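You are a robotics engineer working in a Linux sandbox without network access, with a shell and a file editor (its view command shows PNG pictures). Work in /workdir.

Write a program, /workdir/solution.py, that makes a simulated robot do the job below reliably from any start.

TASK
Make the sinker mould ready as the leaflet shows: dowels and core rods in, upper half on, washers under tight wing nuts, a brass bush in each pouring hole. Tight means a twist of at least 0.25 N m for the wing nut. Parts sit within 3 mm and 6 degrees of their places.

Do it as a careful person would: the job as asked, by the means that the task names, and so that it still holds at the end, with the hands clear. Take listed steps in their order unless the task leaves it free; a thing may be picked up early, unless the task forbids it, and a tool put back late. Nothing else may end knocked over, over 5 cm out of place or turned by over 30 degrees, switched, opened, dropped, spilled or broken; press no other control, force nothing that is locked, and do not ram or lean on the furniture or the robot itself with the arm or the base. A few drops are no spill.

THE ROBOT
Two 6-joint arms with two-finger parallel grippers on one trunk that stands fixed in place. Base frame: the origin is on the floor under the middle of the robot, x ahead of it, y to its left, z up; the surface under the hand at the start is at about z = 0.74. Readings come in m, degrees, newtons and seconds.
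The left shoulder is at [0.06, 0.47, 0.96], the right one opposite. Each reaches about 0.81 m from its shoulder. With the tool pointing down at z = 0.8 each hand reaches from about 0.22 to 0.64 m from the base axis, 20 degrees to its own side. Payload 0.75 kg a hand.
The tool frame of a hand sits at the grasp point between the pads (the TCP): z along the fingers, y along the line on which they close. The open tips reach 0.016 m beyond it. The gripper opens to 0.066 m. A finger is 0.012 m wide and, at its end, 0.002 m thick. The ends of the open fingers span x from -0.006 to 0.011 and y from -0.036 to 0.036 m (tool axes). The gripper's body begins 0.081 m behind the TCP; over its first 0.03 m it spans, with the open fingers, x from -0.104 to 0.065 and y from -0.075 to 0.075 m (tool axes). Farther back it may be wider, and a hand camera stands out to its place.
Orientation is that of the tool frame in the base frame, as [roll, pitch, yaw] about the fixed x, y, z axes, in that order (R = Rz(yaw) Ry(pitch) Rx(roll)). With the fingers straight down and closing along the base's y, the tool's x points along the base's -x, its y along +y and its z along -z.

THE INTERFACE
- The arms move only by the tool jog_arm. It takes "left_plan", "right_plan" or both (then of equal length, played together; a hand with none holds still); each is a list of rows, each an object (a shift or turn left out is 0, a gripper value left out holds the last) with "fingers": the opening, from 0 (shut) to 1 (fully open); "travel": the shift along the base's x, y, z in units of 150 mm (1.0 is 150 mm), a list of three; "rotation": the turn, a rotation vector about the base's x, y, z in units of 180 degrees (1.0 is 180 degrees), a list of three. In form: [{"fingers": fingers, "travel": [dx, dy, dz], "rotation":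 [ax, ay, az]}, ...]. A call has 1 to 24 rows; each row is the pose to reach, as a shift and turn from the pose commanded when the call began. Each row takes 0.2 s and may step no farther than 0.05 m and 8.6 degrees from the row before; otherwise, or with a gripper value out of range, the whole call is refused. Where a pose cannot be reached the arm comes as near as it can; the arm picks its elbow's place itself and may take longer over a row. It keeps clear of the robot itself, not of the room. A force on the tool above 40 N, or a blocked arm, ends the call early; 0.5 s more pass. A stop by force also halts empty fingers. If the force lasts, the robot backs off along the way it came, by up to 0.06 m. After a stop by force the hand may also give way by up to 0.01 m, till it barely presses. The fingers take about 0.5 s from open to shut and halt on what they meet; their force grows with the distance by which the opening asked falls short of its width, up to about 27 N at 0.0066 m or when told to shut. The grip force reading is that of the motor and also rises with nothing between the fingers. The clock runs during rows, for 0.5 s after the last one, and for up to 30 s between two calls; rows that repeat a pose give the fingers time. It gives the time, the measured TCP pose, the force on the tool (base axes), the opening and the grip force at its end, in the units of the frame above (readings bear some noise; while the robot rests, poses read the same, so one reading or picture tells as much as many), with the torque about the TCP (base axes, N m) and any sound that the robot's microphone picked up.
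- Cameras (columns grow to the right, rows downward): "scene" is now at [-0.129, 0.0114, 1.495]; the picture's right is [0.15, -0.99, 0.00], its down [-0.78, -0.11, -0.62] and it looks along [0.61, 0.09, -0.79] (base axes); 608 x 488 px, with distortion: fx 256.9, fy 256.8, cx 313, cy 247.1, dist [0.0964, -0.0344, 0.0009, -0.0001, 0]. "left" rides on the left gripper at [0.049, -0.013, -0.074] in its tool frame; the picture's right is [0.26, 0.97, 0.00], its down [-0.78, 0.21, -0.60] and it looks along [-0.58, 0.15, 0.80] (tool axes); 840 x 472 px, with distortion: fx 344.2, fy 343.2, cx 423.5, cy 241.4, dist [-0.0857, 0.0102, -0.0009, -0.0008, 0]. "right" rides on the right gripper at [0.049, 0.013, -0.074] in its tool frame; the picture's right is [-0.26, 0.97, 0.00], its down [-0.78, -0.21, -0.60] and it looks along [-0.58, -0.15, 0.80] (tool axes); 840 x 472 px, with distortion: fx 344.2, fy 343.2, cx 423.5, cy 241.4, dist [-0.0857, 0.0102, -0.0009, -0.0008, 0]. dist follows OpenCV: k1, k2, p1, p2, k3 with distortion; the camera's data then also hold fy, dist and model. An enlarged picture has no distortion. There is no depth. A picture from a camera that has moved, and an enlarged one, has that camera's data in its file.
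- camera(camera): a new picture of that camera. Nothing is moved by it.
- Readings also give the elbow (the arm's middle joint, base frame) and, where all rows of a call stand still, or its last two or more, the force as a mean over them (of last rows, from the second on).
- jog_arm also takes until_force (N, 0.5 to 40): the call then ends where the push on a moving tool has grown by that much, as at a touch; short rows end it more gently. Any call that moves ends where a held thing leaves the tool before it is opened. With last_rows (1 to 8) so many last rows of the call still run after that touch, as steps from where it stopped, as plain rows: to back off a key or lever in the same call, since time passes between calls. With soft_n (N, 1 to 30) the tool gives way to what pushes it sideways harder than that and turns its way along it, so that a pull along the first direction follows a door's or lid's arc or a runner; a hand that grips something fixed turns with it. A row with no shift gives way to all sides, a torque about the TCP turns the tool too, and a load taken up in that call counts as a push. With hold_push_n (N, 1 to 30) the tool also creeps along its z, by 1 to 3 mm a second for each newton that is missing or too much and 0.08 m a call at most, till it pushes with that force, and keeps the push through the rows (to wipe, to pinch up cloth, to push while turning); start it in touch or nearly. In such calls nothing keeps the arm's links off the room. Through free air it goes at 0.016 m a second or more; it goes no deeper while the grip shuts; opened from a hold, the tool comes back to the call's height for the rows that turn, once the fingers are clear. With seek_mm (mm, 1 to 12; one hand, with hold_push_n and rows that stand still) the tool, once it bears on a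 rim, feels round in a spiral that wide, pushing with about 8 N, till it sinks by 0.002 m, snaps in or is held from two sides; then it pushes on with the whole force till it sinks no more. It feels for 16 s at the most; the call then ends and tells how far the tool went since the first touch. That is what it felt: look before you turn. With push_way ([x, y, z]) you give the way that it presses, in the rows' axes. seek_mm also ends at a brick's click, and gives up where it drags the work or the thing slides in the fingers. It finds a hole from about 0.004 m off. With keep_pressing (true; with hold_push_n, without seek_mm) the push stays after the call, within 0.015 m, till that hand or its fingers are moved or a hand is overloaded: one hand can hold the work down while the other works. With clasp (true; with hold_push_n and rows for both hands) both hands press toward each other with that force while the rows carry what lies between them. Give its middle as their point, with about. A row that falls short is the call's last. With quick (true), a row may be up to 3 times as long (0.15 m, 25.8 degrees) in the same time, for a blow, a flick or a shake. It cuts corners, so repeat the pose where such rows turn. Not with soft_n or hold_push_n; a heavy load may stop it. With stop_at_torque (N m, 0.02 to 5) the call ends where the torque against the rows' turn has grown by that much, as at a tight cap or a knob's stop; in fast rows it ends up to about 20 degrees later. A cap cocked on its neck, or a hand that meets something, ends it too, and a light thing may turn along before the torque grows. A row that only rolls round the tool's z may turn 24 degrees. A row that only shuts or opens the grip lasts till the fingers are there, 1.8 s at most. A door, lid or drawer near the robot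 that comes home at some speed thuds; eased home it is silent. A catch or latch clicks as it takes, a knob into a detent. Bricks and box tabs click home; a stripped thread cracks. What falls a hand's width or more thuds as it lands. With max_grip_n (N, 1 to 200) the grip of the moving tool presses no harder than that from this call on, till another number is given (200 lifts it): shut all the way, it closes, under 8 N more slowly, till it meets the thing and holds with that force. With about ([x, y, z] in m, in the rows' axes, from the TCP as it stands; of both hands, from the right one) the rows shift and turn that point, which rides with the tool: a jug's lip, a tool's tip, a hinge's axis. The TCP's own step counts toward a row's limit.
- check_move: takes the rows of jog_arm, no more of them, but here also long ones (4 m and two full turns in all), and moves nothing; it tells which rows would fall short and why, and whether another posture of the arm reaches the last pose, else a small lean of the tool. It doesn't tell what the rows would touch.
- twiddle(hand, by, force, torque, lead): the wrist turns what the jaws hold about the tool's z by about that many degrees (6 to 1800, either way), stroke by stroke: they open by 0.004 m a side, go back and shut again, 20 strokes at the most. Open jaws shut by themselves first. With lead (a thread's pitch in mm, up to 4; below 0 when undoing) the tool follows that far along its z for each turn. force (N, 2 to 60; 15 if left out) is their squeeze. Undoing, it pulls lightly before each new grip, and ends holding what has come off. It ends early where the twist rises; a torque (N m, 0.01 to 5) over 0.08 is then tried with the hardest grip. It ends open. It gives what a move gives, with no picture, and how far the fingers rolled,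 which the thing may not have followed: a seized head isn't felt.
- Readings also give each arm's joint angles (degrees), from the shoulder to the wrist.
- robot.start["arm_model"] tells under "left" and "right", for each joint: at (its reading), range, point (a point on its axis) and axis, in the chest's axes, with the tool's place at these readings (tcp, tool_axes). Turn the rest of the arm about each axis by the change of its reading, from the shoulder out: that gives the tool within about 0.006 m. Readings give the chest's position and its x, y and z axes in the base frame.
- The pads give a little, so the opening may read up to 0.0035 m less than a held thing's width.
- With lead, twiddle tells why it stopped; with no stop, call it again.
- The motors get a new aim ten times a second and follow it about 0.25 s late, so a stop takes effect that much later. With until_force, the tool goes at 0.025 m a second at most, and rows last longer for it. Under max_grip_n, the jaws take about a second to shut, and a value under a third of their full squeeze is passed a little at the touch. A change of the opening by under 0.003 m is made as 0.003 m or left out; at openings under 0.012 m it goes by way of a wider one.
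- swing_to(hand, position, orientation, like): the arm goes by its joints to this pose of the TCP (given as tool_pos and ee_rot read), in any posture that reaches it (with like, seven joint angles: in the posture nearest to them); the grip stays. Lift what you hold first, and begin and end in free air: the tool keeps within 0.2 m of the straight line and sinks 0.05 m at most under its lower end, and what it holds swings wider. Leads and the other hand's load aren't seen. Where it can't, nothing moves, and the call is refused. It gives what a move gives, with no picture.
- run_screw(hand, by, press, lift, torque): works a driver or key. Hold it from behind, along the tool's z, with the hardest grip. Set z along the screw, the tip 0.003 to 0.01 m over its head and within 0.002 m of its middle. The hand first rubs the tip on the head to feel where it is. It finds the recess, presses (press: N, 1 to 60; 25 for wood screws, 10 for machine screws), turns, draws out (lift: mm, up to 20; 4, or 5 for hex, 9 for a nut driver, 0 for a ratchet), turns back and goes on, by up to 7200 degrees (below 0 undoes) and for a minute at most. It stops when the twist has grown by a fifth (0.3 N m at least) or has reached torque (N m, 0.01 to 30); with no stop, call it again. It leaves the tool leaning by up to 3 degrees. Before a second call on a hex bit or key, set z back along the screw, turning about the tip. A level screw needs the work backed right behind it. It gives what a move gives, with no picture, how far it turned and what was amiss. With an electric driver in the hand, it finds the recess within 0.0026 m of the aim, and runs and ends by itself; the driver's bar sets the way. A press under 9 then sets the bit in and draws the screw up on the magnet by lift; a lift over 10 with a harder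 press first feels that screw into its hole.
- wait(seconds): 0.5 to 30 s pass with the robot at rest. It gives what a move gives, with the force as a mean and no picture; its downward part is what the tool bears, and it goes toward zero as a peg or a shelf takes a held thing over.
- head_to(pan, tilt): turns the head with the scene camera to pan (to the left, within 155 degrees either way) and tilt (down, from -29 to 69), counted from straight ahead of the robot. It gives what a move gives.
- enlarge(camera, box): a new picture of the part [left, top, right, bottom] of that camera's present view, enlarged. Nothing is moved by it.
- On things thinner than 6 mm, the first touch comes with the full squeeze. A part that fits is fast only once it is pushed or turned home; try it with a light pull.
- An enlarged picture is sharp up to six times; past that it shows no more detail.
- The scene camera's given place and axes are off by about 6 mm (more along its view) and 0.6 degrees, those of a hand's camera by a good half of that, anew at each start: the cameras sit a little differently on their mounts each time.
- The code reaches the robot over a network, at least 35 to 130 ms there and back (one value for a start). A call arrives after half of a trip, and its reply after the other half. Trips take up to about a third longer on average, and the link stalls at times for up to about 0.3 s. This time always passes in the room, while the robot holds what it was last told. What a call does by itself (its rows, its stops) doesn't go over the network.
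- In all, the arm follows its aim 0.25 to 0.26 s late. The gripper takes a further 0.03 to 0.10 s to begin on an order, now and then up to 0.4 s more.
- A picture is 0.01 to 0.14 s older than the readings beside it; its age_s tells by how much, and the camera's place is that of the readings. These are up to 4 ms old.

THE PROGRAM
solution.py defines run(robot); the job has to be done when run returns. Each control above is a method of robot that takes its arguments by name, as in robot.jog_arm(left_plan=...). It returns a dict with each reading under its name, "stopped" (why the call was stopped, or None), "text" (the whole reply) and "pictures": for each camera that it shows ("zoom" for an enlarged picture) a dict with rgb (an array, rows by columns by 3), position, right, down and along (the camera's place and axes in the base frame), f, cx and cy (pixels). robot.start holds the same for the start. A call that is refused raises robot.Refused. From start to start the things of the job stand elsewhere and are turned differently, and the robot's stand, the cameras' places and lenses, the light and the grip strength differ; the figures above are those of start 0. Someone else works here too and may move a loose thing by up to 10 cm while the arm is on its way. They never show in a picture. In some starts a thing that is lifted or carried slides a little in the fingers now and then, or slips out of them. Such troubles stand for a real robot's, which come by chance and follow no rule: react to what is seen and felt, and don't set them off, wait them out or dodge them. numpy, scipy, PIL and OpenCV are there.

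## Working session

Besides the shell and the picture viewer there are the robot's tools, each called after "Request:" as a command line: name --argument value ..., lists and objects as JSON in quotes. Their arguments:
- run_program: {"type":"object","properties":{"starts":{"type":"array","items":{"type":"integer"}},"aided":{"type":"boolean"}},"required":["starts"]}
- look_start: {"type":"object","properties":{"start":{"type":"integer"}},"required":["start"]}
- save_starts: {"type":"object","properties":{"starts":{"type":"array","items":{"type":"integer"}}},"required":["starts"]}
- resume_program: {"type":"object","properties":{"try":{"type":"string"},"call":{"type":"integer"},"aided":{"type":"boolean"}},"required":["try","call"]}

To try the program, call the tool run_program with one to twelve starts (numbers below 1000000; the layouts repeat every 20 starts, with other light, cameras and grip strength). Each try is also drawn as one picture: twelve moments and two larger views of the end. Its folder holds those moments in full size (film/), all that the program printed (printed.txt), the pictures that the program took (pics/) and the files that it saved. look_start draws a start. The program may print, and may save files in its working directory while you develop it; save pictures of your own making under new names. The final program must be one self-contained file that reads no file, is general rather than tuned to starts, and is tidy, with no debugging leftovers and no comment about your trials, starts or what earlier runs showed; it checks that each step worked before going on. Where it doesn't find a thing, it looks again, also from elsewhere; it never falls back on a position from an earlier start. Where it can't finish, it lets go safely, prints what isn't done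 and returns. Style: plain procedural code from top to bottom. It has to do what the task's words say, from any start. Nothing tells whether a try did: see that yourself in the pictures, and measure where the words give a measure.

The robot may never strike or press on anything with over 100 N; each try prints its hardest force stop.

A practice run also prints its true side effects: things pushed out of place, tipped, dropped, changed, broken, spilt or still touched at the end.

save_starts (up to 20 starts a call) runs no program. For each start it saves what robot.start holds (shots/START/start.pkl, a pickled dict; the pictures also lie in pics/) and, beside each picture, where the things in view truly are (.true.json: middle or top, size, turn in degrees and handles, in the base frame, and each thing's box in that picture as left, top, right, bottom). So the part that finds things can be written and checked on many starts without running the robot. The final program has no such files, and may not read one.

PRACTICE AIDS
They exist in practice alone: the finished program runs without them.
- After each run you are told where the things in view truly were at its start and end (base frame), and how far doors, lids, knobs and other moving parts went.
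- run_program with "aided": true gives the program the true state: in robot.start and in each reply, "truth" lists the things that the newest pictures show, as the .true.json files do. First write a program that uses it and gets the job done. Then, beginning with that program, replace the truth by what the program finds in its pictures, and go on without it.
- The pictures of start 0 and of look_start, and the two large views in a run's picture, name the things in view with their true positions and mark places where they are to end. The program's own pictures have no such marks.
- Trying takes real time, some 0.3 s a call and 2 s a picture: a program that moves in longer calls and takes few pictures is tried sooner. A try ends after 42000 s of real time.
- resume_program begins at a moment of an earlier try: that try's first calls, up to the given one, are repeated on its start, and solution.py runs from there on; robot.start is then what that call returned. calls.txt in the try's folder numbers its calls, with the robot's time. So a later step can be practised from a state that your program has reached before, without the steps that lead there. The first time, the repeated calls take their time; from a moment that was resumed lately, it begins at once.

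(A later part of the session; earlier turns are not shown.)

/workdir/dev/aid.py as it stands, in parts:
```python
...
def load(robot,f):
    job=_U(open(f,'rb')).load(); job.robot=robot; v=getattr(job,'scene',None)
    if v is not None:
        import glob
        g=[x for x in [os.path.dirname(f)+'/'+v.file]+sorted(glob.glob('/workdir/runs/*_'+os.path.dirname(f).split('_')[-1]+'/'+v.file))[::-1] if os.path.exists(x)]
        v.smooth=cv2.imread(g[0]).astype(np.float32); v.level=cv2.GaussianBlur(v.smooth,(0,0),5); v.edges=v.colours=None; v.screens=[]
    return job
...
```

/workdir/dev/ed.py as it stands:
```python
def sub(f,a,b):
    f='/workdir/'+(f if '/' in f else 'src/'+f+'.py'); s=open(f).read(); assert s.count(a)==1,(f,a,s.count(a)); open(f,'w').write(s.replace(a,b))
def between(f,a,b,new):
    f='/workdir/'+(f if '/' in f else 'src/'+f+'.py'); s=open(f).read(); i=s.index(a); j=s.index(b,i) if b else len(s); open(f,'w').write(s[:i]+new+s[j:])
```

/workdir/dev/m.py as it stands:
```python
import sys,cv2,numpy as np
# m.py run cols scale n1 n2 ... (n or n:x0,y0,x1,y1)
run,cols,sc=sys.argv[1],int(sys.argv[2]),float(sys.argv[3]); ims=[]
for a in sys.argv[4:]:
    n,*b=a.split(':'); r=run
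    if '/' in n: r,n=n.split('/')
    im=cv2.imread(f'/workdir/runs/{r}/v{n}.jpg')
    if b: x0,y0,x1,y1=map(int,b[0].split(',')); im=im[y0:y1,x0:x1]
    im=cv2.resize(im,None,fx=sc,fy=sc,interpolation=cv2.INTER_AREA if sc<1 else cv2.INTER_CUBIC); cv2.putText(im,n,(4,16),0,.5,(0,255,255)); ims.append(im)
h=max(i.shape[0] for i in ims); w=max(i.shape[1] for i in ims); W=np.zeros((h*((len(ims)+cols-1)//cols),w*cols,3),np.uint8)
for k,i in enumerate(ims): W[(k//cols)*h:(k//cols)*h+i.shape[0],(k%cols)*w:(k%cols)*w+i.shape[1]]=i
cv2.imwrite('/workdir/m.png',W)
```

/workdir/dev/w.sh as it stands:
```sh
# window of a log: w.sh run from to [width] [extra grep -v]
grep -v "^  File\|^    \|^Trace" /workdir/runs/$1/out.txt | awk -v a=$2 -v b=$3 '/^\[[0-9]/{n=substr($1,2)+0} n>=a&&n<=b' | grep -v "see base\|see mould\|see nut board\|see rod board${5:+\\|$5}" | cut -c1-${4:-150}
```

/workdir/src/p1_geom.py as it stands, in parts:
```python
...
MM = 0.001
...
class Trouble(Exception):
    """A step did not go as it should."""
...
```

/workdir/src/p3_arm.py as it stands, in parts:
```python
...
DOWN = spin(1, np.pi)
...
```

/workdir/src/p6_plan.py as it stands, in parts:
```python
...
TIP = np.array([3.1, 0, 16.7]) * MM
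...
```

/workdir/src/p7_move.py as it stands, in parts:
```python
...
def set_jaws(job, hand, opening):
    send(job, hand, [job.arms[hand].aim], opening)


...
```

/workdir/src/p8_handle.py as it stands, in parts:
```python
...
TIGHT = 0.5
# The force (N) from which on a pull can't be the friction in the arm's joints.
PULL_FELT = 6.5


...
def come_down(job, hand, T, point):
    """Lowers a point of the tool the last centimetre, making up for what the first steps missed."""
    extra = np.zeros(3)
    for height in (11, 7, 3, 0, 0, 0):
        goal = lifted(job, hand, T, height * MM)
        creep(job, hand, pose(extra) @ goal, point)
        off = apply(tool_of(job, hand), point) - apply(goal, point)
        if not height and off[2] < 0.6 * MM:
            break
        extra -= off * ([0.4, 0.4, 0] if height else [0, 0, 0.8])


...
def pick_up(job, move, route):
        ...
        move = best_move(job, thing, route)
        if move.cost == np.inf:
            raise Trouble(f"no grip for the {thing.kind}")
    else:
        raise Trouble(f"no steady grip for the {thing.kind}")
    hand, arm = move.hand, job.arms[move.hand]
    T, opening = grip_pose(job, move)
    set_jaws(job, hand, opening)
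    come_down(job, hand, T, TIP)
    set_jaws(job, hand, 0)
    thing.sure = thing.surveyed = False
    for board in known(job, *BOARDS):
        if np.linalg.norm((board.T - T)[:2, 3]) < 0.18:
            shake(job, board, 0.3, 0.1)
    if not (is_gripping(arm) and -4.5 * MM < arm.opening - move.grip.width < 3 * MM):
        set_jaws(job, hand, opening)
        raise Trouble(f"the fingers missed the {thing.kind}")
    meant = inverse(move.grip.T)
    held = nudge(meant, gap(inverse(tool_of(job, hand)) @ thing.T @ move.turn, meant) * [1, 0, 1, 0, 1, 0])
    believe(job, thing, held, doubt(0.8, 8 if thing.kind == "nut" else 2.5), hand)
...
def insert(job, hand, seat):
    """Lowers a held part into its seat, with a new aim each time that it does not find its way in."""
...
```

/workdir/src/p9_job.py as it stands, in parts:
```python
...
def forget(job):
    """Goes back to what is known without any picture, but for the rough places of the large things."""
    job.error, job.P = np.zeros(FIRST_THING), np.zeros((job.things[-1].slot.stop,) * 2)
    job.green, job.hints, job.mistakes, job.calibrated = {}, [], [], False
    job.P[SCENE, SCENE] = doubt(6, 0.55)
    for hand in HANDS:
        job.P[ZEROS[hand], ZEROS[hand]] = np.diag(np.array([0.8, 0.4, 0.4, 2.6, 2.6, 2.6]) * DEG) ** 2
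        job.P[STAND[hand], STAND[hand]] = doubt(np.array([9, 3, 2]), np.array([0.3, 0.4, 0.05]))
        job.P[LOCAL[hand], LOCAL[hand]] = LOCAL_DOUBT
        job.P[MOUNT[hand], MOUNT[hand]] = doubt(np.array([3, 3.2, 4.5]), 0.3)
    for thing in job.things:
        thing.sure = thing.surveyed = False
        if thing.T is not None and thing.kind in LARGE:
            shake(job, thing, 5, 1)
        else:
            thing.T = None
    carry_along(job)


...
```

```bash
cd /workdir; bash dev/w.sh 046_start245 668 720 170; python3 dev/m.py 046_start245 2 0.6 654 656 658 660
```

```text
[668]   jaws 15.9 -> 15.6 N 0.0
[682] SURVEY doubts [] rss 310
[682] PICK nut#14 [371.3, -408.2, 744.9] up [0.02, 0.85, -0.52] right grip 25 cost 40.3/8.8
[684]   see nut  NOT SEEN [0.0, 0.0, 0.0, 0.0, 0.0, 0.0] tilt 121
[686]   see nut  0.73 w171 [0.0, -0.1, -0.0, -1.0, 1.6, 1.9] tilt 90
[688]   see nut  0.72 w162 [0.4, 0.1, -0.1, 1.8, 0.5, -0.8] tilt 90
[689]   jaws 19.4 -> 19.8 N 0.0
[695]   jaws 0.0 -> 9.5 N 32.6
[697]   see nut held 0.73 w110 [0.5, -0.1, 0.2, 2.1, -0.9, -0.6] tilt 90
[697] SET DOWN [362.2, -5.7, 800.5] [-0.   0.5  0.9] q [ 74.  54.  72. -61.  71.  32.]
[701]   see nut held 0.71 w109 [0.0, -0.0, -0.0, 0.2, -0.1, 0.4] tilt 30
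[708]   jaws 16.4 -> 16.0 N 0.1
[711]   see nut  0.70 w150 [-1.4, 1.6, -1.4, -1.8, -0.5, -3.0] tilt 2
[711] PICK nut#14 [357.6, -3.4, 796.6] up [-0.03, -0.02, 1.0] right grip 0 cost 1.0/0.5
[713]   see nut  0.74 w192 [-2.1, 0.2, 0.5, -0.9, 0.1, 0.2] tilt 3
[715]   see nut  0.70 w189 [0.0, -0.4, -0.1, 1.5, -0.6, 0.2] tilt 1
[716]   jaws 25.3 -> 25.5 N 0.0
```

View /workdir/m.png

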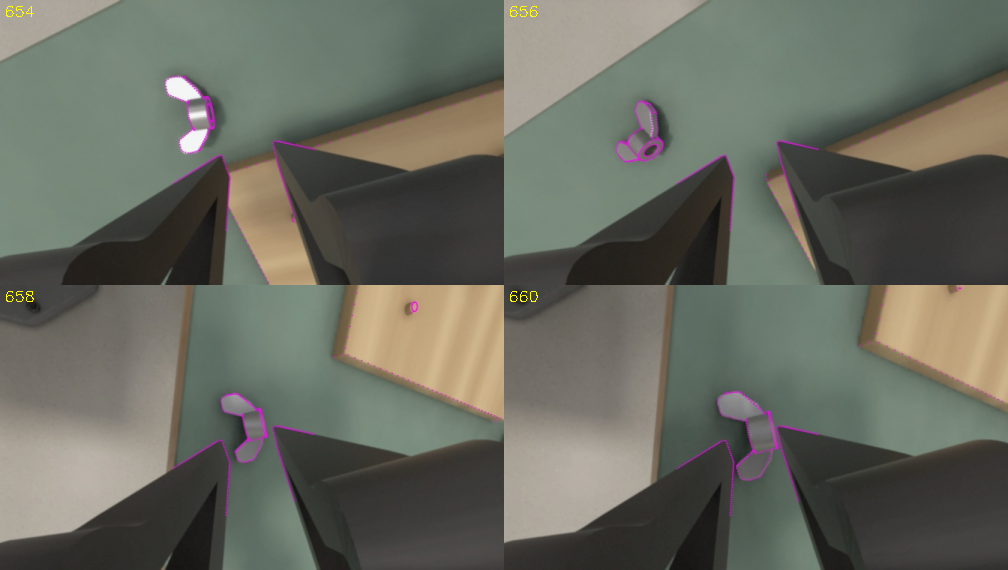

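```bash
cd /workdir; bash dev/w.sh 046_start251 405 424 150; echo; bash dev/w.sh 046_start251 800 818 150; echo; bash dev/w.sh 046_start251 864 882 150; echo; bash dev/w.sh 046_start242 915 934 150; echo;  bash dev/w.sh 046_start241 1142 1160 150
```

```text
[409]   jaws 0.0 -> 52.2 N 20.9
[411]   see upper held 0.83 w119 [-0.3, 0.2, 0.2, -2.3, 0.0, 0.3] err[-8.0, -3.4, 0.7] tilt 1/1
[411] INSERT [0.0, 18.0, 40.0]
[414]   see upper held 0.82 w118 [0.0, 0.0, -0.1, -0.2, 0.0, 0.0] err[-5.8, -1.6, 1.0] tilt 1/0
[420]   see upper held 0.82 w118 [0.0, -0.0, -0.1, -0.1, 0.0, 0.0] err[-6.8, -2.1, 1.0] tilt 0/0
[421]   misfit [[-0.2, -0.1, 30.3], [-0.2, -0.1, 29.7]] F [ 5.3  7.6 -2.8]
[422]   misfit [[-0.1, -0.5, 26.8], [-0.4, -0.5, 25.9]] F [4.6 6.7 0. ]
!! the right arm stopped: stopped (right hand): the held thing left the tool; the commanded pose is now the measured one
[423] CLEAR

[800]   jaws 58.0 -> 57.6 N 0.1
[802]   on stud 1.4 yaw 46 (41) err[-5.2, -1.5, 0.4] tilt 0/0
[802] SEATED nut#14 [0.3, -0.1, 1.4] 0.2
[802] PICK bush#17 [551.1, 262.1, 766.0] up [0.01, -0.0, 1.0] left grip 36 cost 0.1/0.1
[805]   see bush  0.80 w95 [-0.1, -0.2, 0.1, 0.0, 0.9, 0.0] err[-4.1, -3.1, 1.1] tilt 0/0
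[807]   see bush  0.80 w95 [-0.0, -0.1, 0.0, 0.4, 0.6, -0.1] err[-4.1, -3.1, 1.1] tilt 1/0
[808]   jaws 31.6 -> 31.7 N 0.0
[814]   jaws 0.0 -> 20.9 N 21.3
[816]   see bush held 0.77 w86 [0.2, -0.0, 0.1, 0.3, 0.8, -0.0] err[-4.3, -3.5, 0.2] tilt 1/0
[816] INSERT [-68.0, 18.0, 51.4]
!! the left arm stopped: stopped in row 7 (left hand): the held thing left the tool; the commanded pose is now the measured one
[817] CLEAR

[864]   misfit [[-0.5, -0.3, 1.3]] F [ 4.  -8.1  1.8]
[865]   misfit [[0.3, -0.8, 0.7]] F [ 4.9 -8.6  6.2]
[865]   misfit [[0.3, -0.8, 0.7]] F [ 4.9 -8.6  6.2]
[865]   misfit [[0.3, -0.8, 0.7]] F [ 4.9 -8.6  6.2]
[865]   misfit [[0.3, -0.8, 0.7]] F [ 4.9 -8.6  6.2]
[865]   misfit [[0.3, -0.8, 0.7]] F [ 4.9 -8.6  6.2]
[866]   jaws 31.6 -> 31.7 N 0.1
[868]   see bush  0.75 w95 [-0.0, 0.1, 0.2, -0.3, -0.1, 0.0] err[-5.6, -2.6, 0.6] tilt 0/0
[868] SEATED bush#18 [-0.1, -0.0, 0.2] 0.3
[868] PICK bush#17 [517.4, 143.5, 763.0] up [-0.02, 1.0, 0.0] left grip 45 cost 4.6/2.2
[870]   see bush  0.80 w97 [0.0, 0.1, 0.3, 1.1, -0.7, 0.0] err[-4.6, -2.4, 0.4] tilt 91/90
[872]   see bush  0.81 w101 [-0.1, -0.1, 0.0, 0.1, -0.1, -0.1] err[-4.7, -2.5, 0.4] tilt 91/90
[874]   see bush  0.82 w97 [-0.1, 0.1, 0.1, -0.0, 0.4, 0.2] err[-4.8, -2.3, 0.5] tilt 90/90
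[875]   jaws 31.6 -> 31.7 N 0.1
[880]   jaws 0.0 -> 20.9 N 21.3
!! the left arm stopped: stopped in row 9 (left hand): the held thing left the tool; the commanded pose is now the measured one
[881] CLEAR

[915]   misfit [[-0.4, -0.2, 10.3]] F [ 4.1 -4.7  0.8]
[916]   misfit [[0.8, -0.5, 7.0]] F [ 3.1 -5.4  0.1]
[917]   misfit [[0.7, -0.3, 4.7]] F [ 4.  -5.3  0.4]
[918]   misfit [[0.6, -0.7, 0.8]] F [-6.4  9.5  2.2]
[918]   misfit [[0.6, -0.7, 0.8]] F [-6.4  9.5  2.2]
[918]   misfit [[0.6, -0.7, 0.8]] F [-6.4  9.5  2.2]
[918]   misfit [[0.6, -0.7, 0.8]] F [-6.4  9.5  2.2]
[918]   misfit [[0.6, -0.7, 0.8]] F [-6.4  9.5  2.2]
[919]   jaws 31.6 -> 31.4 N 0.1
[921]   see bush  0.77 w95 [0.2, 0.2, 0.4, -0.3, -0.4, -0.0] err[-4.0, -4.7, 0.8] tilt 0/0
[921] SEATED bush#18 [0.2, -0.2, 0.4] 0.5
[921] PICK bush#15 [521.1, 492.5, 762.7] up [-0.0, 1.0, -0.0] left grip 26 cost 8.7/6.1
[924]   see bush  0.80 w88 [-0.3, -0.2, 0.2, 0.0, 0.0, 0.8] err[-0.1, -5.6, -0.1] tilt 90/90
[926]   see bush  0.82 w112 [-0.1, 0.1, 0.3, 0.0, 0.1, -0.0] err[-0.2, -5.5, 0.1] tilt 90/90
[927]   jaws 31.6 -> 31.4 N 0.1
[933]   jaws 0.0 -> 20.5 N 33.5
!! the left arm stopped: stopped in row 7 (left hand): the held thing left the tool; the commanded pose is now the measured one
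[934] CLEAR

[1145]   jaws 31.6 -> 31.7 N 0.0
[1147]   see bush  0.80 w110 [0.1, 0.2, 0.1, -0.0, -0.1, 0.2] err[-11.7, 5.0, -0.0] tilt 90/90
[1147] PICK bush#17 [451.3, 220.0, 763.0] up [1.0, -0.0, -0.0] left grip 28 cost 5.0/2.7
[1150]   see bush  0.81 w109 [-0.2, -0.2, 0.0, 0.0, -0.3, 0.1] err[-12.0, 4.8, 0.0] tilt 90/90
[1152]   see bush  0.78 w107 [-0.0, -0.1, 0.1, -0.0, 0.3, -0.1] err[-12.0, 4.7, 0.1] tilt 90/90
[1153]   jaws 31.6 -> 31.7 N 0.0
[1158]   jaws 0.0 -> 20.4 N 33.3
!! the left arm stopped: stopped in row 7 (left hand): the held thing left the tool; the commanded pose is now the measured one
[1159] CLEAR
```

```bash
cd /workdir; cat > dev/cd.py <<'E'
import pickle,sys,glob,re,numpy as np
# vertical force in the swings just before the jaws shut on a part
F=[]
for d in sorted(glob.glob('/workdir/runs/04[3-9]_*')):
    try: L=[e for e in pickle.load(open(d+'/log.pkl','rb')) if e[0]!='note']
    except Exception: continue
    kind=None
    for line in open(d+'/out.txt'):
        m=re.match(r'\[(\d+)\] PICK (\w+)',line)
        if m: kind=m[2]
        m=re.match(r'\[(\d+)\]   jaws 0.0 -> ([\d.]+)',line)
        if m and kind:
            i=int(m[1])-1; f=[]
            while L[i][0]=='swing_to': h=L[i][1]['hand']; f.insert(0,L[i][2][h+'_wrist_force'][2]); i-=1
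            if f: F.append((max(f),d[-12:],int(m[1]),kind,f,m[2]))
            kind=None
F.sort(key=lambda x:-x[0]); print(len(F),np.percentile([f[0] for f in F],[50,90,95,99]))
for f in F[:25]: print(*f)
E
python3 dev/cd.py
```

```text
1002 [2.    3.6   4.295 5.799]
17.5 044_start181 414 rod [-0.8, 2.8, 4.7, 8.0, 17.5, 10.4] 11.9
10.9 046_start256 246 dowel [-0.8, -3.1, -2.2, 10.9, 5.4, 6.5] 8.3
8.7 046_start241 466 rod [0.9, 3.4, 1.2, 8.7, 6.3] 11.8
8.0 046_start271 676 nut [-1.1, -1.2, 3.3, 4.0, 5.8, 8.0] 9.5
7.2 045_start221 635 rod [-0.3, 2.3, 5.3, 6.8, 7.2] 11.9
6.8 044_start186 1024 bush [-0.6, -0.4, 4.4, 6.8] 21.0
6.4 044_start182 1009 bush [-0.4, 3.8, -1.5, -0.7, 6.4, 2.8] 20.7
6.2 046_start241 1158 bush [-0.6, -1.9, 6.2, -3.8] 20.4
6.2 046_start243 938 bush [-0.7, -0.5, 4.4, 6.2] 20.8
5.9 043_start162 1050 bush [-3.3, -1.0, 5.9, -2.2] 20.6
5.8 044_start196 225 dowel [-0.3, 5.8, -0.7, 4.9] 8.6
5.7 046_start253 1007 bush [-2.4, -1.4, 5.7, -2.9] 20.7
5.5 043_start162 758 nut [-1.7, 4.9, 2.7, 5.5] 9.5
5.4 045_start234 651 nut [2.1, -0.9, -1.0, 0.3, 5.4] 9.6
5.3 043_start160 1004 bush [-2.5, -2.5, 5.3, -2.8, -3.8] 20.5
5.3 044_start181 1229 bush [-1.5, 5.3, -2.9, -1.8] 20.6
5.3 044_start192 958 bush [-2.0, -2.7, 5.3, -3.4] 20.5
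5.3 045_start230 992 bush [-1.4, 5.3, -2.7, -1.3] 20.7
5.3 046_start251 658 nut [-1.5, 5.0, -0.8, 5.3] 9.7
5.3 046_start252 999 bush [-1.7, -2.7, 5.3, -0.7] 20.5
5.2 043_start160 704 nut [-0.7, 5.2, -1.4, -0.6] 9.7
5.2 045_start238 445 upper [-0.3, 3.0, -4.2, 5.2] 51.9
5.2 046_start253 970 bush [-1.9, 5.2, -3.0, -3.2, -3.6] 20.6
5.0 044_start182 1041 bush [-1.1, -0.4, 5.0, -3.4] 21.1
5.0 045_start237 649 nut [4.6, -2.9, 5.0, -1.2] 9.9
```

```bash
cd /workdir; cat > dev/lt.py <<'E'
import glob,re,sys,collections
picks=collections.Counter()
for d in sorted(glob.glob('/workdir/runs/04[3-9]_*')+glob.glob('/workdir/runs/05*')):
    last=None;stage=''
    try: f=open(d+'/out.txt')
    except Exception: continue
    for line in f:
        m=re.match(r'\[(\d+)\] PICK (\w+)\S+ (\[.*?\]) up (\[.*?\]) (\w+) grip (\d+) cost (\S+)',line)
        if m: last=m; stage='pick'; picks[m[2],'lying' if abs(eval(m[4])[2])<.5 else 'up']+=1
        m=re.match(r'\[(\d+)\]   jaws 0.0 -> ([\d.]+) N ([\d.]+)',line)
        if m: jaw=m.groups(); stage='lift'
        if 'INSERT' in line: stage='insert'
        if 'SET DOWN' in line: stage='setdown'
        if 'left the tool' in line or 'slipped' in line or 'missed' in line: print(d[-12:],last.groups()[1:],jaw,stage,line[2:60].strip())
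print(picks)
E
python3 dev/lt.py | cut -c1-220
```

```text
043_start160 ('nut', '[375.5, -375.1, 760.1]', '[0.0, 1.0, -0.07]', 'right', '25', '31.9/0.6') ('677', '9.7', '29.1') lift the right arm stopped: stopped in row 6 (right hand): the
043_start171 ('nut', '[339.3, -24.0, 798.3]', '[0.01, -0.07, 1.0]', 'left', '0', '2.7/2.2') ('708', '0.0', '26.2') lift the fingers missed the nut
043_start174 ('nut', '[491.0, -265.3, 760.2]', '[-0.03, 1.0, -0.04]', 'right', '24', '34.9/3.2') ('628', '9.3', '32.9') lift the right arm stopped: stopped in row 9 (right hand): the
043_start179 ('washer', '[381.8, -299.3, 761.8]', '[0.02, 0.01, 1.0]', 'right', '11', '3.4/0.6') ('522', '19.5', '33.2') lift the right arm stopped: stopped in row 7 (right hand): theTraceback (most recent call last):
  File "/workdir/dev/lt.py", line 14, in <module>
    if 'left the tool' in line or 'slipped' in line or 'missed' in line: print(d[-12:],last.groups()[1:],jaw,stage,line[2:60].strip())
                                                                                       ^^^^^^^^^^^
AttributeError: 'NoneType' object has no attribute 'groups'
```

```bash
cd /workdir; sed -i 's/last.groups()\[1:\],jaw/last and last.groups()[1:],jaw/' dev/lt.py; python3 dev/lt.py | sed 's/the \(left\|right\) arm stopped: stopped//' | cut -c1-190
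```

```text
043_start160 ('nut', '[375.5, -375.1, 760.1]', '[0.0, 1.0, -0.07]', 'right', '25', '31.9/0.6') ('677', '9.7', '29.1') lift  in row 6 (right hand): the
043_start171 ('nut', '[339.3, -24.0, 798.3]', '[0.01, -0.07, 1.0]', 'left', '0', '2.7/2.2') ('708', '0.0', '26.2') lift the fingers missed the nut
043_start174 ('nut', '[491.0, -265.3, 760.2]', '[-0.03, 1.0, -0.04]', 'right', '24', '34.9/3.2') ('628', '9.3', '32.9') lift  in row 9 (right hand): the
043_start179 ('washer', '[381.8, -299.3, 761.8]', '[0.02, 0.01, 1.0]', 'right', '11', '3.4/0.6') ('522', '19.5', '33.2') lift  in row 7 (right hand): the
044_start185 None ('79', '51.9', '24.2') lift  in row 3 (left hand): the h
045_start237 ('bush', '[361.3, 449.6, 763.7]', '[0.02, 0.01, 1.0]', 'left', '37', '0.2/0.1') ('888', '20.5', '32.9') lift  in row 9 (left hand): the h
046_start241 ('bush', '[451.3, 220.0, 763.0]', '[1.0, -0.0, -0.0]', 'left', '28', '5.0/2.7') ('1158', '20.4', '33.3') lift  in row 7 (left hand): the h
046_start242 ('bush', '[521.1, 492.5, 762.7]', '[-0.0, 1.0, -0.0]', 'left', '26', '8.7/6.1') ('933', '20.5', '33.5') lift  in row 7 (left hand): the h
046_start251 ('upper', '[546.3, -328.3, 760.5]', '[0.0, 0.0, 1.0]', 'right', '18', '0.3/0.2') ('409', '52.2', '20.9') insert  (right hand): the held thi
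046_start251 ('bush', '[551.1, 262.1, 766.0]', '[0.01, -0.0, 1.0]', 'left', '36', '0.1/0.1') ('814', '20.9', '21.3') insert  in row 7 (left hand): the h
046_start251 ('bush', '[517.4, 143.5, 763.0]', '[-0.02, 1.0, 0.0]', 'left', '45', '4.6/2.2') ('880', '20.9', '21.3') lift  in row 9 (left hand): the h
Counter({('rod', 'lying'): 276, ('bush', 'up'): 172, ('washer', 'up'): 112, ('nut', 'up'): 107, ('bush', 'lying'): 96, ('dowel', 'up'): 90, ('nut', 'lying'): 89, ('upper', 'up'): 61, ('dowel
```

```bash
cd /workdir; python3 - <<'E'
import sys; sys.path.insert(0,'dev')
from ed import *
sub('p8_handle','''    """Lowers a point of the tool the last centimetre, making up for what the first steps missed."""
''','''    """Lowers a point of the tool the last centimetre, making up for what the first steps missed.

    It ends early where the hand bears on something, and tells how high over its place the point is.
    """
''')
sub('p8_handle','''        if not height and off[2] < 0.6 * MM:
            break
        extra -= off * ([0.4, 0.4, 0] if height else [0, 0, 0.8])
''','''        if job.arms[hand].force[2] > PUSH_FELT or not height and off[2] < 0.6 * MM:
            break
        extra -= off * ([0.4, 0.4, 0] if height else [0, 0, 0.8])
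    return off[2] + height * MM
''')
sub('p8_handle','''# The force (N) from which on a pull can't be the friction in the arm's joints.
PULL_FELT = 6.5
''','''# The forces (N) from which on a pull and a push can't be the friction in the arm's joints.
PULL_FELT, PUSH_FELT = 6.5, 12
''')
sub('p8_handle','''    come_down(job, hand, T, TIP)
    set_jaws(job, hand, 0)
    thing.sure = thing.surveyed = False
''','''    thing.sure = thing.surveyed = False
    if come_down(job, hand, T, TIP) > 4 * MM:
        raise Trouble(f"the fingers do not get down to the {thing.kind}")
    set_jaws(job, hand, 0)
''')
E
cat src/p1_geom.py | head -60; cat src/p4_see.py
```

```text
"""Makes the sinker mould ready.

Everything on the bench is a wire model that is laid on the edges in the pictures. One Kalman filter holds
the places of the things together with the errors of the cameras and of the arms' readings. Each part is
taken to its seat by the cheapest chain of grips, and is set down on the way where it has to be turned up
or passed to the other hand.
"""
from itertools import product

import cv2
import numpy as np
from scipy.spatial.transform import Rotation

MM = 0.001
DEG = np.pi / 180
TABLE = 0.74
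EX, EY, EZ = np.eye(3)
HANDS = ("left", "right")


class Record:
    """Named values."""

    def __init__(self, **values):
        vars(self).update(values)


class Trouble(Exception):
    """A step did not go as it should."""


# ---------------------------------------------------------------- poses

def unit(v):
    return v / np.maximum(np.linalg.norm(v, axis=-1, keepdims=True), 1e-12)


def turn(vector):
    return cv2.Rodrigues(np.asarray(vector, float))[0]


def turn_of(R):
    return Rotation.from_matrix(R).as_rotvec()


def pose(p=(0, 0, 0), R=np.eye(3)):
    T = np.eye(4)
    T[:3, :3], T[:3, 3] = R, p
    return T


def spin(axis, angle):
    """Poses turned by one angle or many about the x (0), y (1) or z (2) axis."""
    T = np.zeros(np.shape(angle) + (4, 4))
    i, j = (axis + 1) % 3, (axis + 2) % 3
    T[..., i, i] = T[..., j, j] = np.cos(angle)
    T[..., j, i], T[..., i, j] = np.sin(angle), -np.sin(angle)
    T[..., axis, axis] = T[..., 3, 3] = 1
    return T


# ---------------------------------------------------------------- edges in pictures

def camera_pose(picture):
    axes = Rotation.from_matrix(np.c_[picture["right"], picture["down"], picture["along"]]).as_matrix()
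    return pose(picture["position"], axes)


def contrast(slope, level):
    """How strong a change of colour is; a change of brightness alone, as at a shadow, counts less."""
    change = slope / (level + 20)
    bright = change.mean(-1, keepdims=True)
    return np.sqrt(bright[..., 0] ** 2 + 4 * ((change - bright) ** 2).sum(-1))


def make_view(picture, camera):
    """An enlarged picture, which has no distortion, made ready for fitting."""
    image = picture["rgb"].astype(np.float32)
    view = Record(camera=camera, read=camera_pose(picture), f=picture["f"], edges=None, colours=None, screens=[],
                  centre=np.array([picture["cx"], picture["cy"]]), size=np.array(image.shape[1::-1]),
                  smooth=cv2.GaussianBlur(image, (0, 0), 0.9), level=cv2.GaussianBlur(image, (0, 0), 5))
    few = view.smooth[::4]
    view.grain = 2 * np.median(contrast((few[:, 2:] - few[:, :-2]) / 2, view.level[::4, 1:-1]))
    return view


def project(view, points):
    """The pixels and depths of points."""
    local = apply(inverse(view.T), points)
    depth = local[..., 2:]
    return local[..., :2] / np.maximum(depth, 0.005) * view.f + view.centre, depth[..., 0]


def within(view, pixels, border):
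    return (pixels > border).all(-1) & (pixels < view.size - 1 - border).all(-1)


def pixel_slopes(view, points, origin):
    """How the pixels of points change with a nudge of their body about origin."""
    x, y, z = apply(inverse(view.T), points).T
    shift = np.stack([np.c_[1 / z, 0 * z, -x / z ** 2], np.c_[0 * z, 1 / z, -y / z ** 2]], 1) * view.f @ view.T[:3, :3].T
    return np.concatenate([shift, np.cross((points - origin)[:, None], shift)], 2)


def hidden_by(form, T, points, eye, margin):
    """Which points a form at T, grown by margin, hides from the eye."""
    back = inverse(T)
    points, eye = apply(back, points), apply(back, eye)
    rays = eye - points
    ways = unit(rays)

    def passing(middle, radius):
        to = middle - eye
        return np.flatnonzero(to @ to - (ways @ to) ** 2 < (radius + 2 * abs(margin)) ** 2)

    hidden = np.zeros(len(points), bool)
    for solid in form.solids if len(passing(form.middle, form.radius)) else ():
        near = passing(solid["middle"], solid["radius"])
        room = solid["offsets"] + margin - points[near] @ solid["normals"].T
        speed = rays[near] @ solid["normals"].T
        t = room / np.where(np.abs(speed) < 1e-9, 1e-9, speed)
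        hidden[near] |= np.where(speed <= -1e-9, t, 0).max(1, initial=0) < np.where(speed > -1e-9, t, 1).min(1, initial=1)
    return hidden


def in_sight(view, points, blockers):
    pixels, depth = project(view, points)
    keep = (depth > 0.015) & within(view, pixels, 4)
    for form, T, margin in blockers:
        if keep.any():
            keep[keep] = ~hidden_by(form, T, points[keep], view.T[:3, 3], margin)
    return keep


def outline(view, form, T, blockers):
    """The edge points of a form that a view shows: their trust, places, pixels and normals in the picture."""
    way = unit(apply(inverse(T), view.T[:3, 3]) - form.point)
    a, b = (form.n1 * way).sum(1), (form.n2 * way).sum(1)
    index = np.flatnonzero((a * b < 0) | (form.sharp & (np.maximum(a, b) > 0.12)))
    index = index[in_sight(view, apply(T, form.point[index]), [(form, T, -0.2 * MM)] + blockers)]
    n1, n2, (a, b) = form.n1[index], form.n2[index], np.where(a * b < 0, np.abs([a, b]), 1)[:, index, None]
    points = apply(T, form.point[index] + form.rounding[index, None] * (unit(b * n1 + a * n2) - n1 - n2))
    pixels = project(view, points)[0]
    along = project(view, points + 0.1 * MM * form.tangent[index] @ T[:3, :3].T)[0] - pixels
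    return form.trust[index], points, pixels, unit(along[:, ::-1] * [1, -1])


def sample(image, pixels):
    pixels = pixels.astype(np.float32)
    return cv2.remap(image, pixels[..., 0], pixels[..., 1], cv2.INTER_LINEAR, borderMode=cv2.BORDER_REPLICATE)


def nearest_edges(view, pixels, normals, blur):
    """For each pixel, how far along its normal the picture has an edge within about blur, and how surely (0 to 1)."""
    reach = int(3 * blur + 1)
    line = pixels[:, None] + np.arange(-reach - 2, reach + 3)[None, :, None] * normals[:, None]
    side = 1.5 * normals[:, None, ::-1] * [1, -1]
    colour = sum(sample(view.smooth, line + k * side) for k in (-1, 0, 1)) / 3
    strength = contrast((colour[:, 2:] - colour[:, :-2]) / 2, sample(view.level, pixels[:, None]))
    left, here, right = strength[:, :-2], strength[:, 1:-1], strength[:, 2:]
    peak = (here > left) & (here >= right)
    offset = np.arange(-reach, reach + 1) + 0.5 * (left - right) / np.minimum(left - 2 * here + right, -1e-9) * peak
    above = np.maximum(here - view.grain, 0)
    weight = peak * above / (above + 0.03) * np.exp(-offset ** 2 / (2 * blur ** 2))
    total = weight.sum(1)
    return (weight * offset).sum(1) / (total + 1e-9), total / (total + 0.15)


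def edge_maps(view, blur):
    """For eight directions of the normal, how near each pixel of the halved picture is to such an edge."""
    if view.edges is None:
        small, level = cv2.pyrDown(view.smooth), cv2.pyrDown(view.level)
        du, dv = cv2.Sobel(small, -1, 1, 0) / 8, cv2.Sobel(small, -1, 0, 1) / 8
        s = np.dstack([contrast(np.cos(a) * du + np.sin(a) * dv, level) for a in np.float32(np.arange(8) * np.pi / 8)])
        s -= s.mean(-1, keepdims=True) + 0.5 * view.grain
        np.maximum(s, 0, out=s)
        view.edges = {0: (s / (s + 0.015)).astype(np.float16)}
    level = max(1, int(round(2 * np.log2(blur))))
    if level not in view.edges:
        halves = (view.edges[0][..., k:k + 4].astype(np.float32) for k in (0, 4))
        view.edges[level] = np.dstack([cv2.GaussianBlur(half, (0, 0), 2 ** (level / 2 - 1)).astype(np.float16) for half in halves])
    return view.edges[level]


def edge_score(maps, pixels, normals, trust):
    way = np.round(np.arctan2(normals[..., 1], normals[..., 0]) / (np.pi / 8)).astype(int) % 8
    at = np.clip(np.round(pixels / 2).astype(int), 0, np.array(maps.shape[1::-1]) - 1)
    return maps[at[..., 1], at[..., 0], way] @ trust / trust.sum()


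def search(view, trust, pixels, normals, slopes, spread):
    """The nudge, drawn from the covariance spread, that lays an outline best on the picture's edges."""
    dice = np.random.default_rng(0)
    pick = dice.permutation(len(pixels))[:300]
    trust, pixels, normals = trust[pick], pixels[pick].astype(np.float32), normals[pick]
    root = np.linalg.cholesky(spread + 1e-14 * np.eye(6))
    moves = (slopes[pick] @ root).astype(np.float32)
    scale = np.sqrt((moves ** 2).sum((1, 2)).mean())
    count = int(np.clip(80 * scale, 500, 3000))
    tries, width = dice.normal(size=(count, 6)) * dice.uniform(0.2, 1.3, (count, 1)), 1.0
    while True:
        moved = pixels + np.tensordot(tries.astype(np.float32), moves, (1, 2))
        score = edge_score(edge_maps(view, max(1.5, 0.25 * width * scale)), moved, normals, trust)
        best = tries[np.argsort(-score * (1 - 0.004 * (tries ** 2).sum(1)))[:count // 100 + 10]]
        if width * scale < 2.5:
            return root @ best[0]
        width *= 0.6
        tries = np.vstack([best, np.repeat(best, 30, 0) + 0.5 * width * dice.normal(size=(30 * len(best), 6))])


def fit(view, form, T, spread, blockers, d=None):
    """Lays a form, believed at T with the covariance spread, on a view, beginning at the nudge d if one is given.

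    Gives the nudge, what the edges tell of it as an information matrix and vector, the share of the outline
    that lies on edges and the outline's weight; or None where too little of the form is in sight.
    """
    trust, points, pixels, normals = outline(view, form, T if d is None else nudge(T, d), blockers)
    if trust.sum() < 10:
        return None
    if d is None:
        slopes = pixel_slopes(view, points, T[:3, 3])
        across = np.einsum("ni,nij->nj", normals, slopes)
        vague = np.sqrt(((across @ spread) * across).sum(1).mean()) > 1.8
        d = search(view, trust, pixels, normals, slopes, spread) if vague else np.zeros(6)
    for blur in (2.6, 2, 1.5, 1.2, 1.2):
        placed = nudge(T, d)
        trust, points, pixels, normals = outline(view, form, placed, blockers)
        if trust.sum() < 8:
            return None
        offset, sure = nearest_edges(view, pixels, normals, blur)
        across = np.einsum("ni,nij->nj", normals, pixel_slopes(view, points, placed[:3, 3]))
        weighed = across.T * trust * sure / (2 * blur ** 2)
        H = weighed @ across
        g = weighed @ offset + H @ d
        d = spread @ np.linalg.solve(np.eye(6) + H @ spread, g)
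    return Record(d=d, H=H, g=g, support=trust @ sure / trust.sum(), weight=trust.sum(), T=nudge(T, d))


# ---------------------------------------------------------------- the filter

def place_of(job, thing):
    """A thing's pose on the bench; one that is held is kept in the axes of its tool."""
    return tool_of(job, thing.hand) @ thing.T if thing.hand else thing.T


def believe(job, thing, T, spread, hand=None, sway=None):
    """Enters a thing at T, in doubt by spread and by the errors sway @ state of what it was placed by."""
    thing.T, thing.hand, thing.seat = T, hand, None
    job.P[thing.slot] = job.P[:, thing.slot] = 0
    job.P[thing.slot, thing.slot] = spread
    if sway is not None:
        job.P[thing.slot] += sway @ job.P
        job.P[:, thing.slot] += job.P @ sway.T


def believe_on_base(job, thing, local, spread):
    """Enters a part at a pose and with a doubt that are given in the axes of the base."""
    T, axes, sway = job.base.T @ local, both(job.base.T[:3, :3]), np.zeros((6, len(job.P)))
    sway[:, job.base.slot] = lever(job.base.T[:3, 3], T[:3, 3])
    believe(job, thing, T, axes @ spread @ axes.T, sway=sway)


def lose(job, thing):
    """Counts a thing as missing, with a hint where to look for it first."""
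    job.hints.append((thing.kind, place_of(job, thing)))
    thing.T, thing.hand, thing.sure, thing.surveyed = None, None, False, False
    carry_along(job)


def carry_along(job):
    """Keeps what is seated or on a stud with the base; a seated upper half is a piece of the mould's own model."""
    for thing in job.things:
        if thing.seat is not None:
            thing.T = None if job.base.T is None or thing.kind == "upper" else job.base.T @ thing.seat
        elif thing.stud is not None and (thing.T is None or job.base.T is None):
            thing.T = None if job.base.T is None else raised(job.base.T @ thing.stud, 4 * MM)


def shake(job, thing, shift, angle):
    """Allows for a thing having moved by some millimetres and degrees; what is heavy stays flat on the bench."""
    flat = np.array([1, 1, 0, 0, 0, 1]) if thing.kind in FITTINGS else 1
    job.P[thing.slot, thing.slot] += doubt(shift, angle) * flat


def known(job, *kinds):
    return [thing for thing in job.things if thing.T is not None and (not kinds or thing.kind in kinds)]


def loose(job, *kinds):
    """The parts that lie somewhere but in a seat or in a hand."""
    return [thing for thing in known(job, *kinds or PARTS) if thing.seat is None and not thing.hand]


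def missing(job, *kinds):
    return [thing for thing in job.things if thing.T is None and thing.seat is None and (not kinds or thing.kind in kinds)]


def free_seats(job, kind):
    taken = [thing.seat for thing in job.things if thing.kind == kind and thing.seat is not None]
    return [seat for seat in SEATS[kind] if all(np.linalg.norm(gap(seat, other)[:3]) > 0.01 for other in taken)]


def fingers_of(job, hand):
    half = job.arms[hand].opening / 2
    return [Record(kind=kind, T=pose(side * half * EY), hand=hand, slot=None)
            for kind, side in (("finger -", -1), ("finger +", 1))]


def aim_view(job, view):
    """Sets a view's pose to where its camera truly is."""
    if view.camera == "scene":
        view.T = nudge(view.read, job.error[SCENE])
    else:
        view.T = tool_of(job, view.camera) @ nudge(job.arms[view.camera].mount, job.error[MOUNT[view.camera]])


def relative_sway(job, view, thing):
    """How errors of the state nudge a thing against the camera of a view."""
    point = place_of(job, thing)[:3, 3]
    M = tool_sway(job, thing.hand, point) if thing.hand else np.zeros((6, len(job.P)))
    if thing.slot:
        M[:, thing.slot] = both(tool_of(job, thing.hand)[:3, :3]) if thing.hand else np.eye(6)
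    if view.camera == "scene":
        M[:, SCENE] = -lever(view.T[:3, 3], point)
    else:
        M -= tool_sway(job, view.camera, point)
        M[:, MOUNT[view.camera]] = -lever(view.T[:3, 3], point) @ both(tool_of(job, view.camera)[:3, :3])
    if thing.kind in ROUND:
        axis = place_of(job, thing)[:3, 2]
        M[3:] -= np.outer(axis, axis @ M[3:])
    return M


def learn(job, M, spread, H, g):
    """Takes in information (H, g) about the nudge M @ state, whose covariance before it was spread."""
    gain = job.P @ M.T @ np.linalg.inv(np.eye(6) + H @ spread)
    change = gain @ g
    job.P -= gain @ H @ M @ job.P
    job.P = (job.P + job.P.T) / 2
    job.error += change[:FIRST_THING]
    for thing in known(job):
        thing.T = nudge(thing.T, change[thing.slot])
    carry_along(job)


def blockers_for(job, view, thing):
    fingers = fingers_of(job, view.camera) if view.camera in HANDS else []
    others = [other for other in known(job) + fingers if other is not thing and (other.slot or other.kind != thing.kind)]
    return view.screens + [(FORMS[other.kind], place_of(job, other), (-0.2 if other.kind in LARGE else 0.7) * MM)
                           for other in others]


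def model_doubt(view, thing, T):
    """What a wire model's own faults and a blurred outline leave open, however many edges agree."""
    radius = FORMS[thing.kind].radius
    ray = T[:3, 3] - view.T[:3, 3]
    spread = doubt(0.12, 0.15 / (radius / MM) / DEG)
    spread[:3, :3] += np.outer(ray, ray) * ((1.5 if thing.kind == "nut" else 0.22) * MM / radius) ** 2
    return spread


def sight(job, view, thing, d=None, least=None):
    """Fits a thing in a view, and learns from it if the fit has the least support asked or else is borne out."""
    aim_view(job, view)
    T, M = place_of(job, thing), relative_sway(job, view, thing)
    spread = M @ job.P @ M.T + model_doubt(view, thing, T)
    blockers = blockers_for(job, view, thing)
    found = fit(view, FORMS[thing.kind], T, spread, blockers, d)
    if found:
        found.good = found.support > least if least else borne_out(job, view, thing, found, blockers)
        found.good &= not wrong_way_up(job, view, thing, found.T)
        if found.good:
            learn(job, M, spread, found.H, found.g)
    return found


def rough_shift(job, view, anchor):
    """The nudge of the anchor by which all that is well known falls on the edges of a badly aimed view."""
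    aim_view(job, view)
    sure = [thing for thing in known(job) if not thing.hand]
    lines = [outline(view, FORMS[thing.kind], thing.T, blockers_for(job, view, thing)) for thing in sure]
    trust, points, pixels, normals = (np.concatenate(column) for column in zip(*lines))
    M = relative_sway(job, view, anchor)
    return search(view, trust, pixels, normals, pixel_slopes(view, points, anchor.T[:3, 3]), M @ job.P @ M.T)


def hand_view(job, hand):
    return make_view(job.robot.enlarge(camera=hand, box=[120, 0, 720, 337])["pictures"]["zoom"], hand)


def large_in(job, view, besides=None):
    """The large things in a hand's view with the weights of their outlines, the weightiest first."""
    note_posture(job, view.camera, view.read @ inverse(job.arms[view.camera].mount))
    aim_view(job, view)
    things = [thing for thing in known(job, *LARGE) if not thing.hand and thing is not besides]
    weights = [outline(view, FORMS[thing.kind], thing.T, [])[0].sum() for thing in things]
    return [(things[i], weights[i]) for i in np.argsort(weights)[::-1] if weights[i] > 30]


def study(job, view, besides=None, rough=False):
    """Learns from the fingers and the large things in a hand's view, and gives the fits of the latter."""
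    things = large_in(job, view, besides)
    if job.arms[view.camera].held is None:
        for finger in fingers_of(job, view.camera):
            sight(job, view, finger)
    fits = [sight(job, view, thing, rough_shift(job, view, thing) if rough and not rank else None)
            for rank, (thing, _) in enumerate(things)]
    return [found for found in fits if found]


def look(job, hand, besides=None):
    view = hand_view(job, hand)
    study(job, view, besides)
    return view


def follow_up(job, view, thing, slight, great):
    """Finds a thing again that may have moved slightly or, if that fits better, more (millimetres and degrees)."""
    shake(job, thing, *slight)
    near, before = sight(job, view, thing, least=0.7), job.P.copy()
    if near and near.good:
        return near
    shake(job, thing, *great)
    found = sight(job, view, thing, least=1)
    if near and (not found or near.support > found.support):
        job.P, found = before, near
    found = found and sight(job, view, thing, found.d)
    return found if found and found.good else None
```

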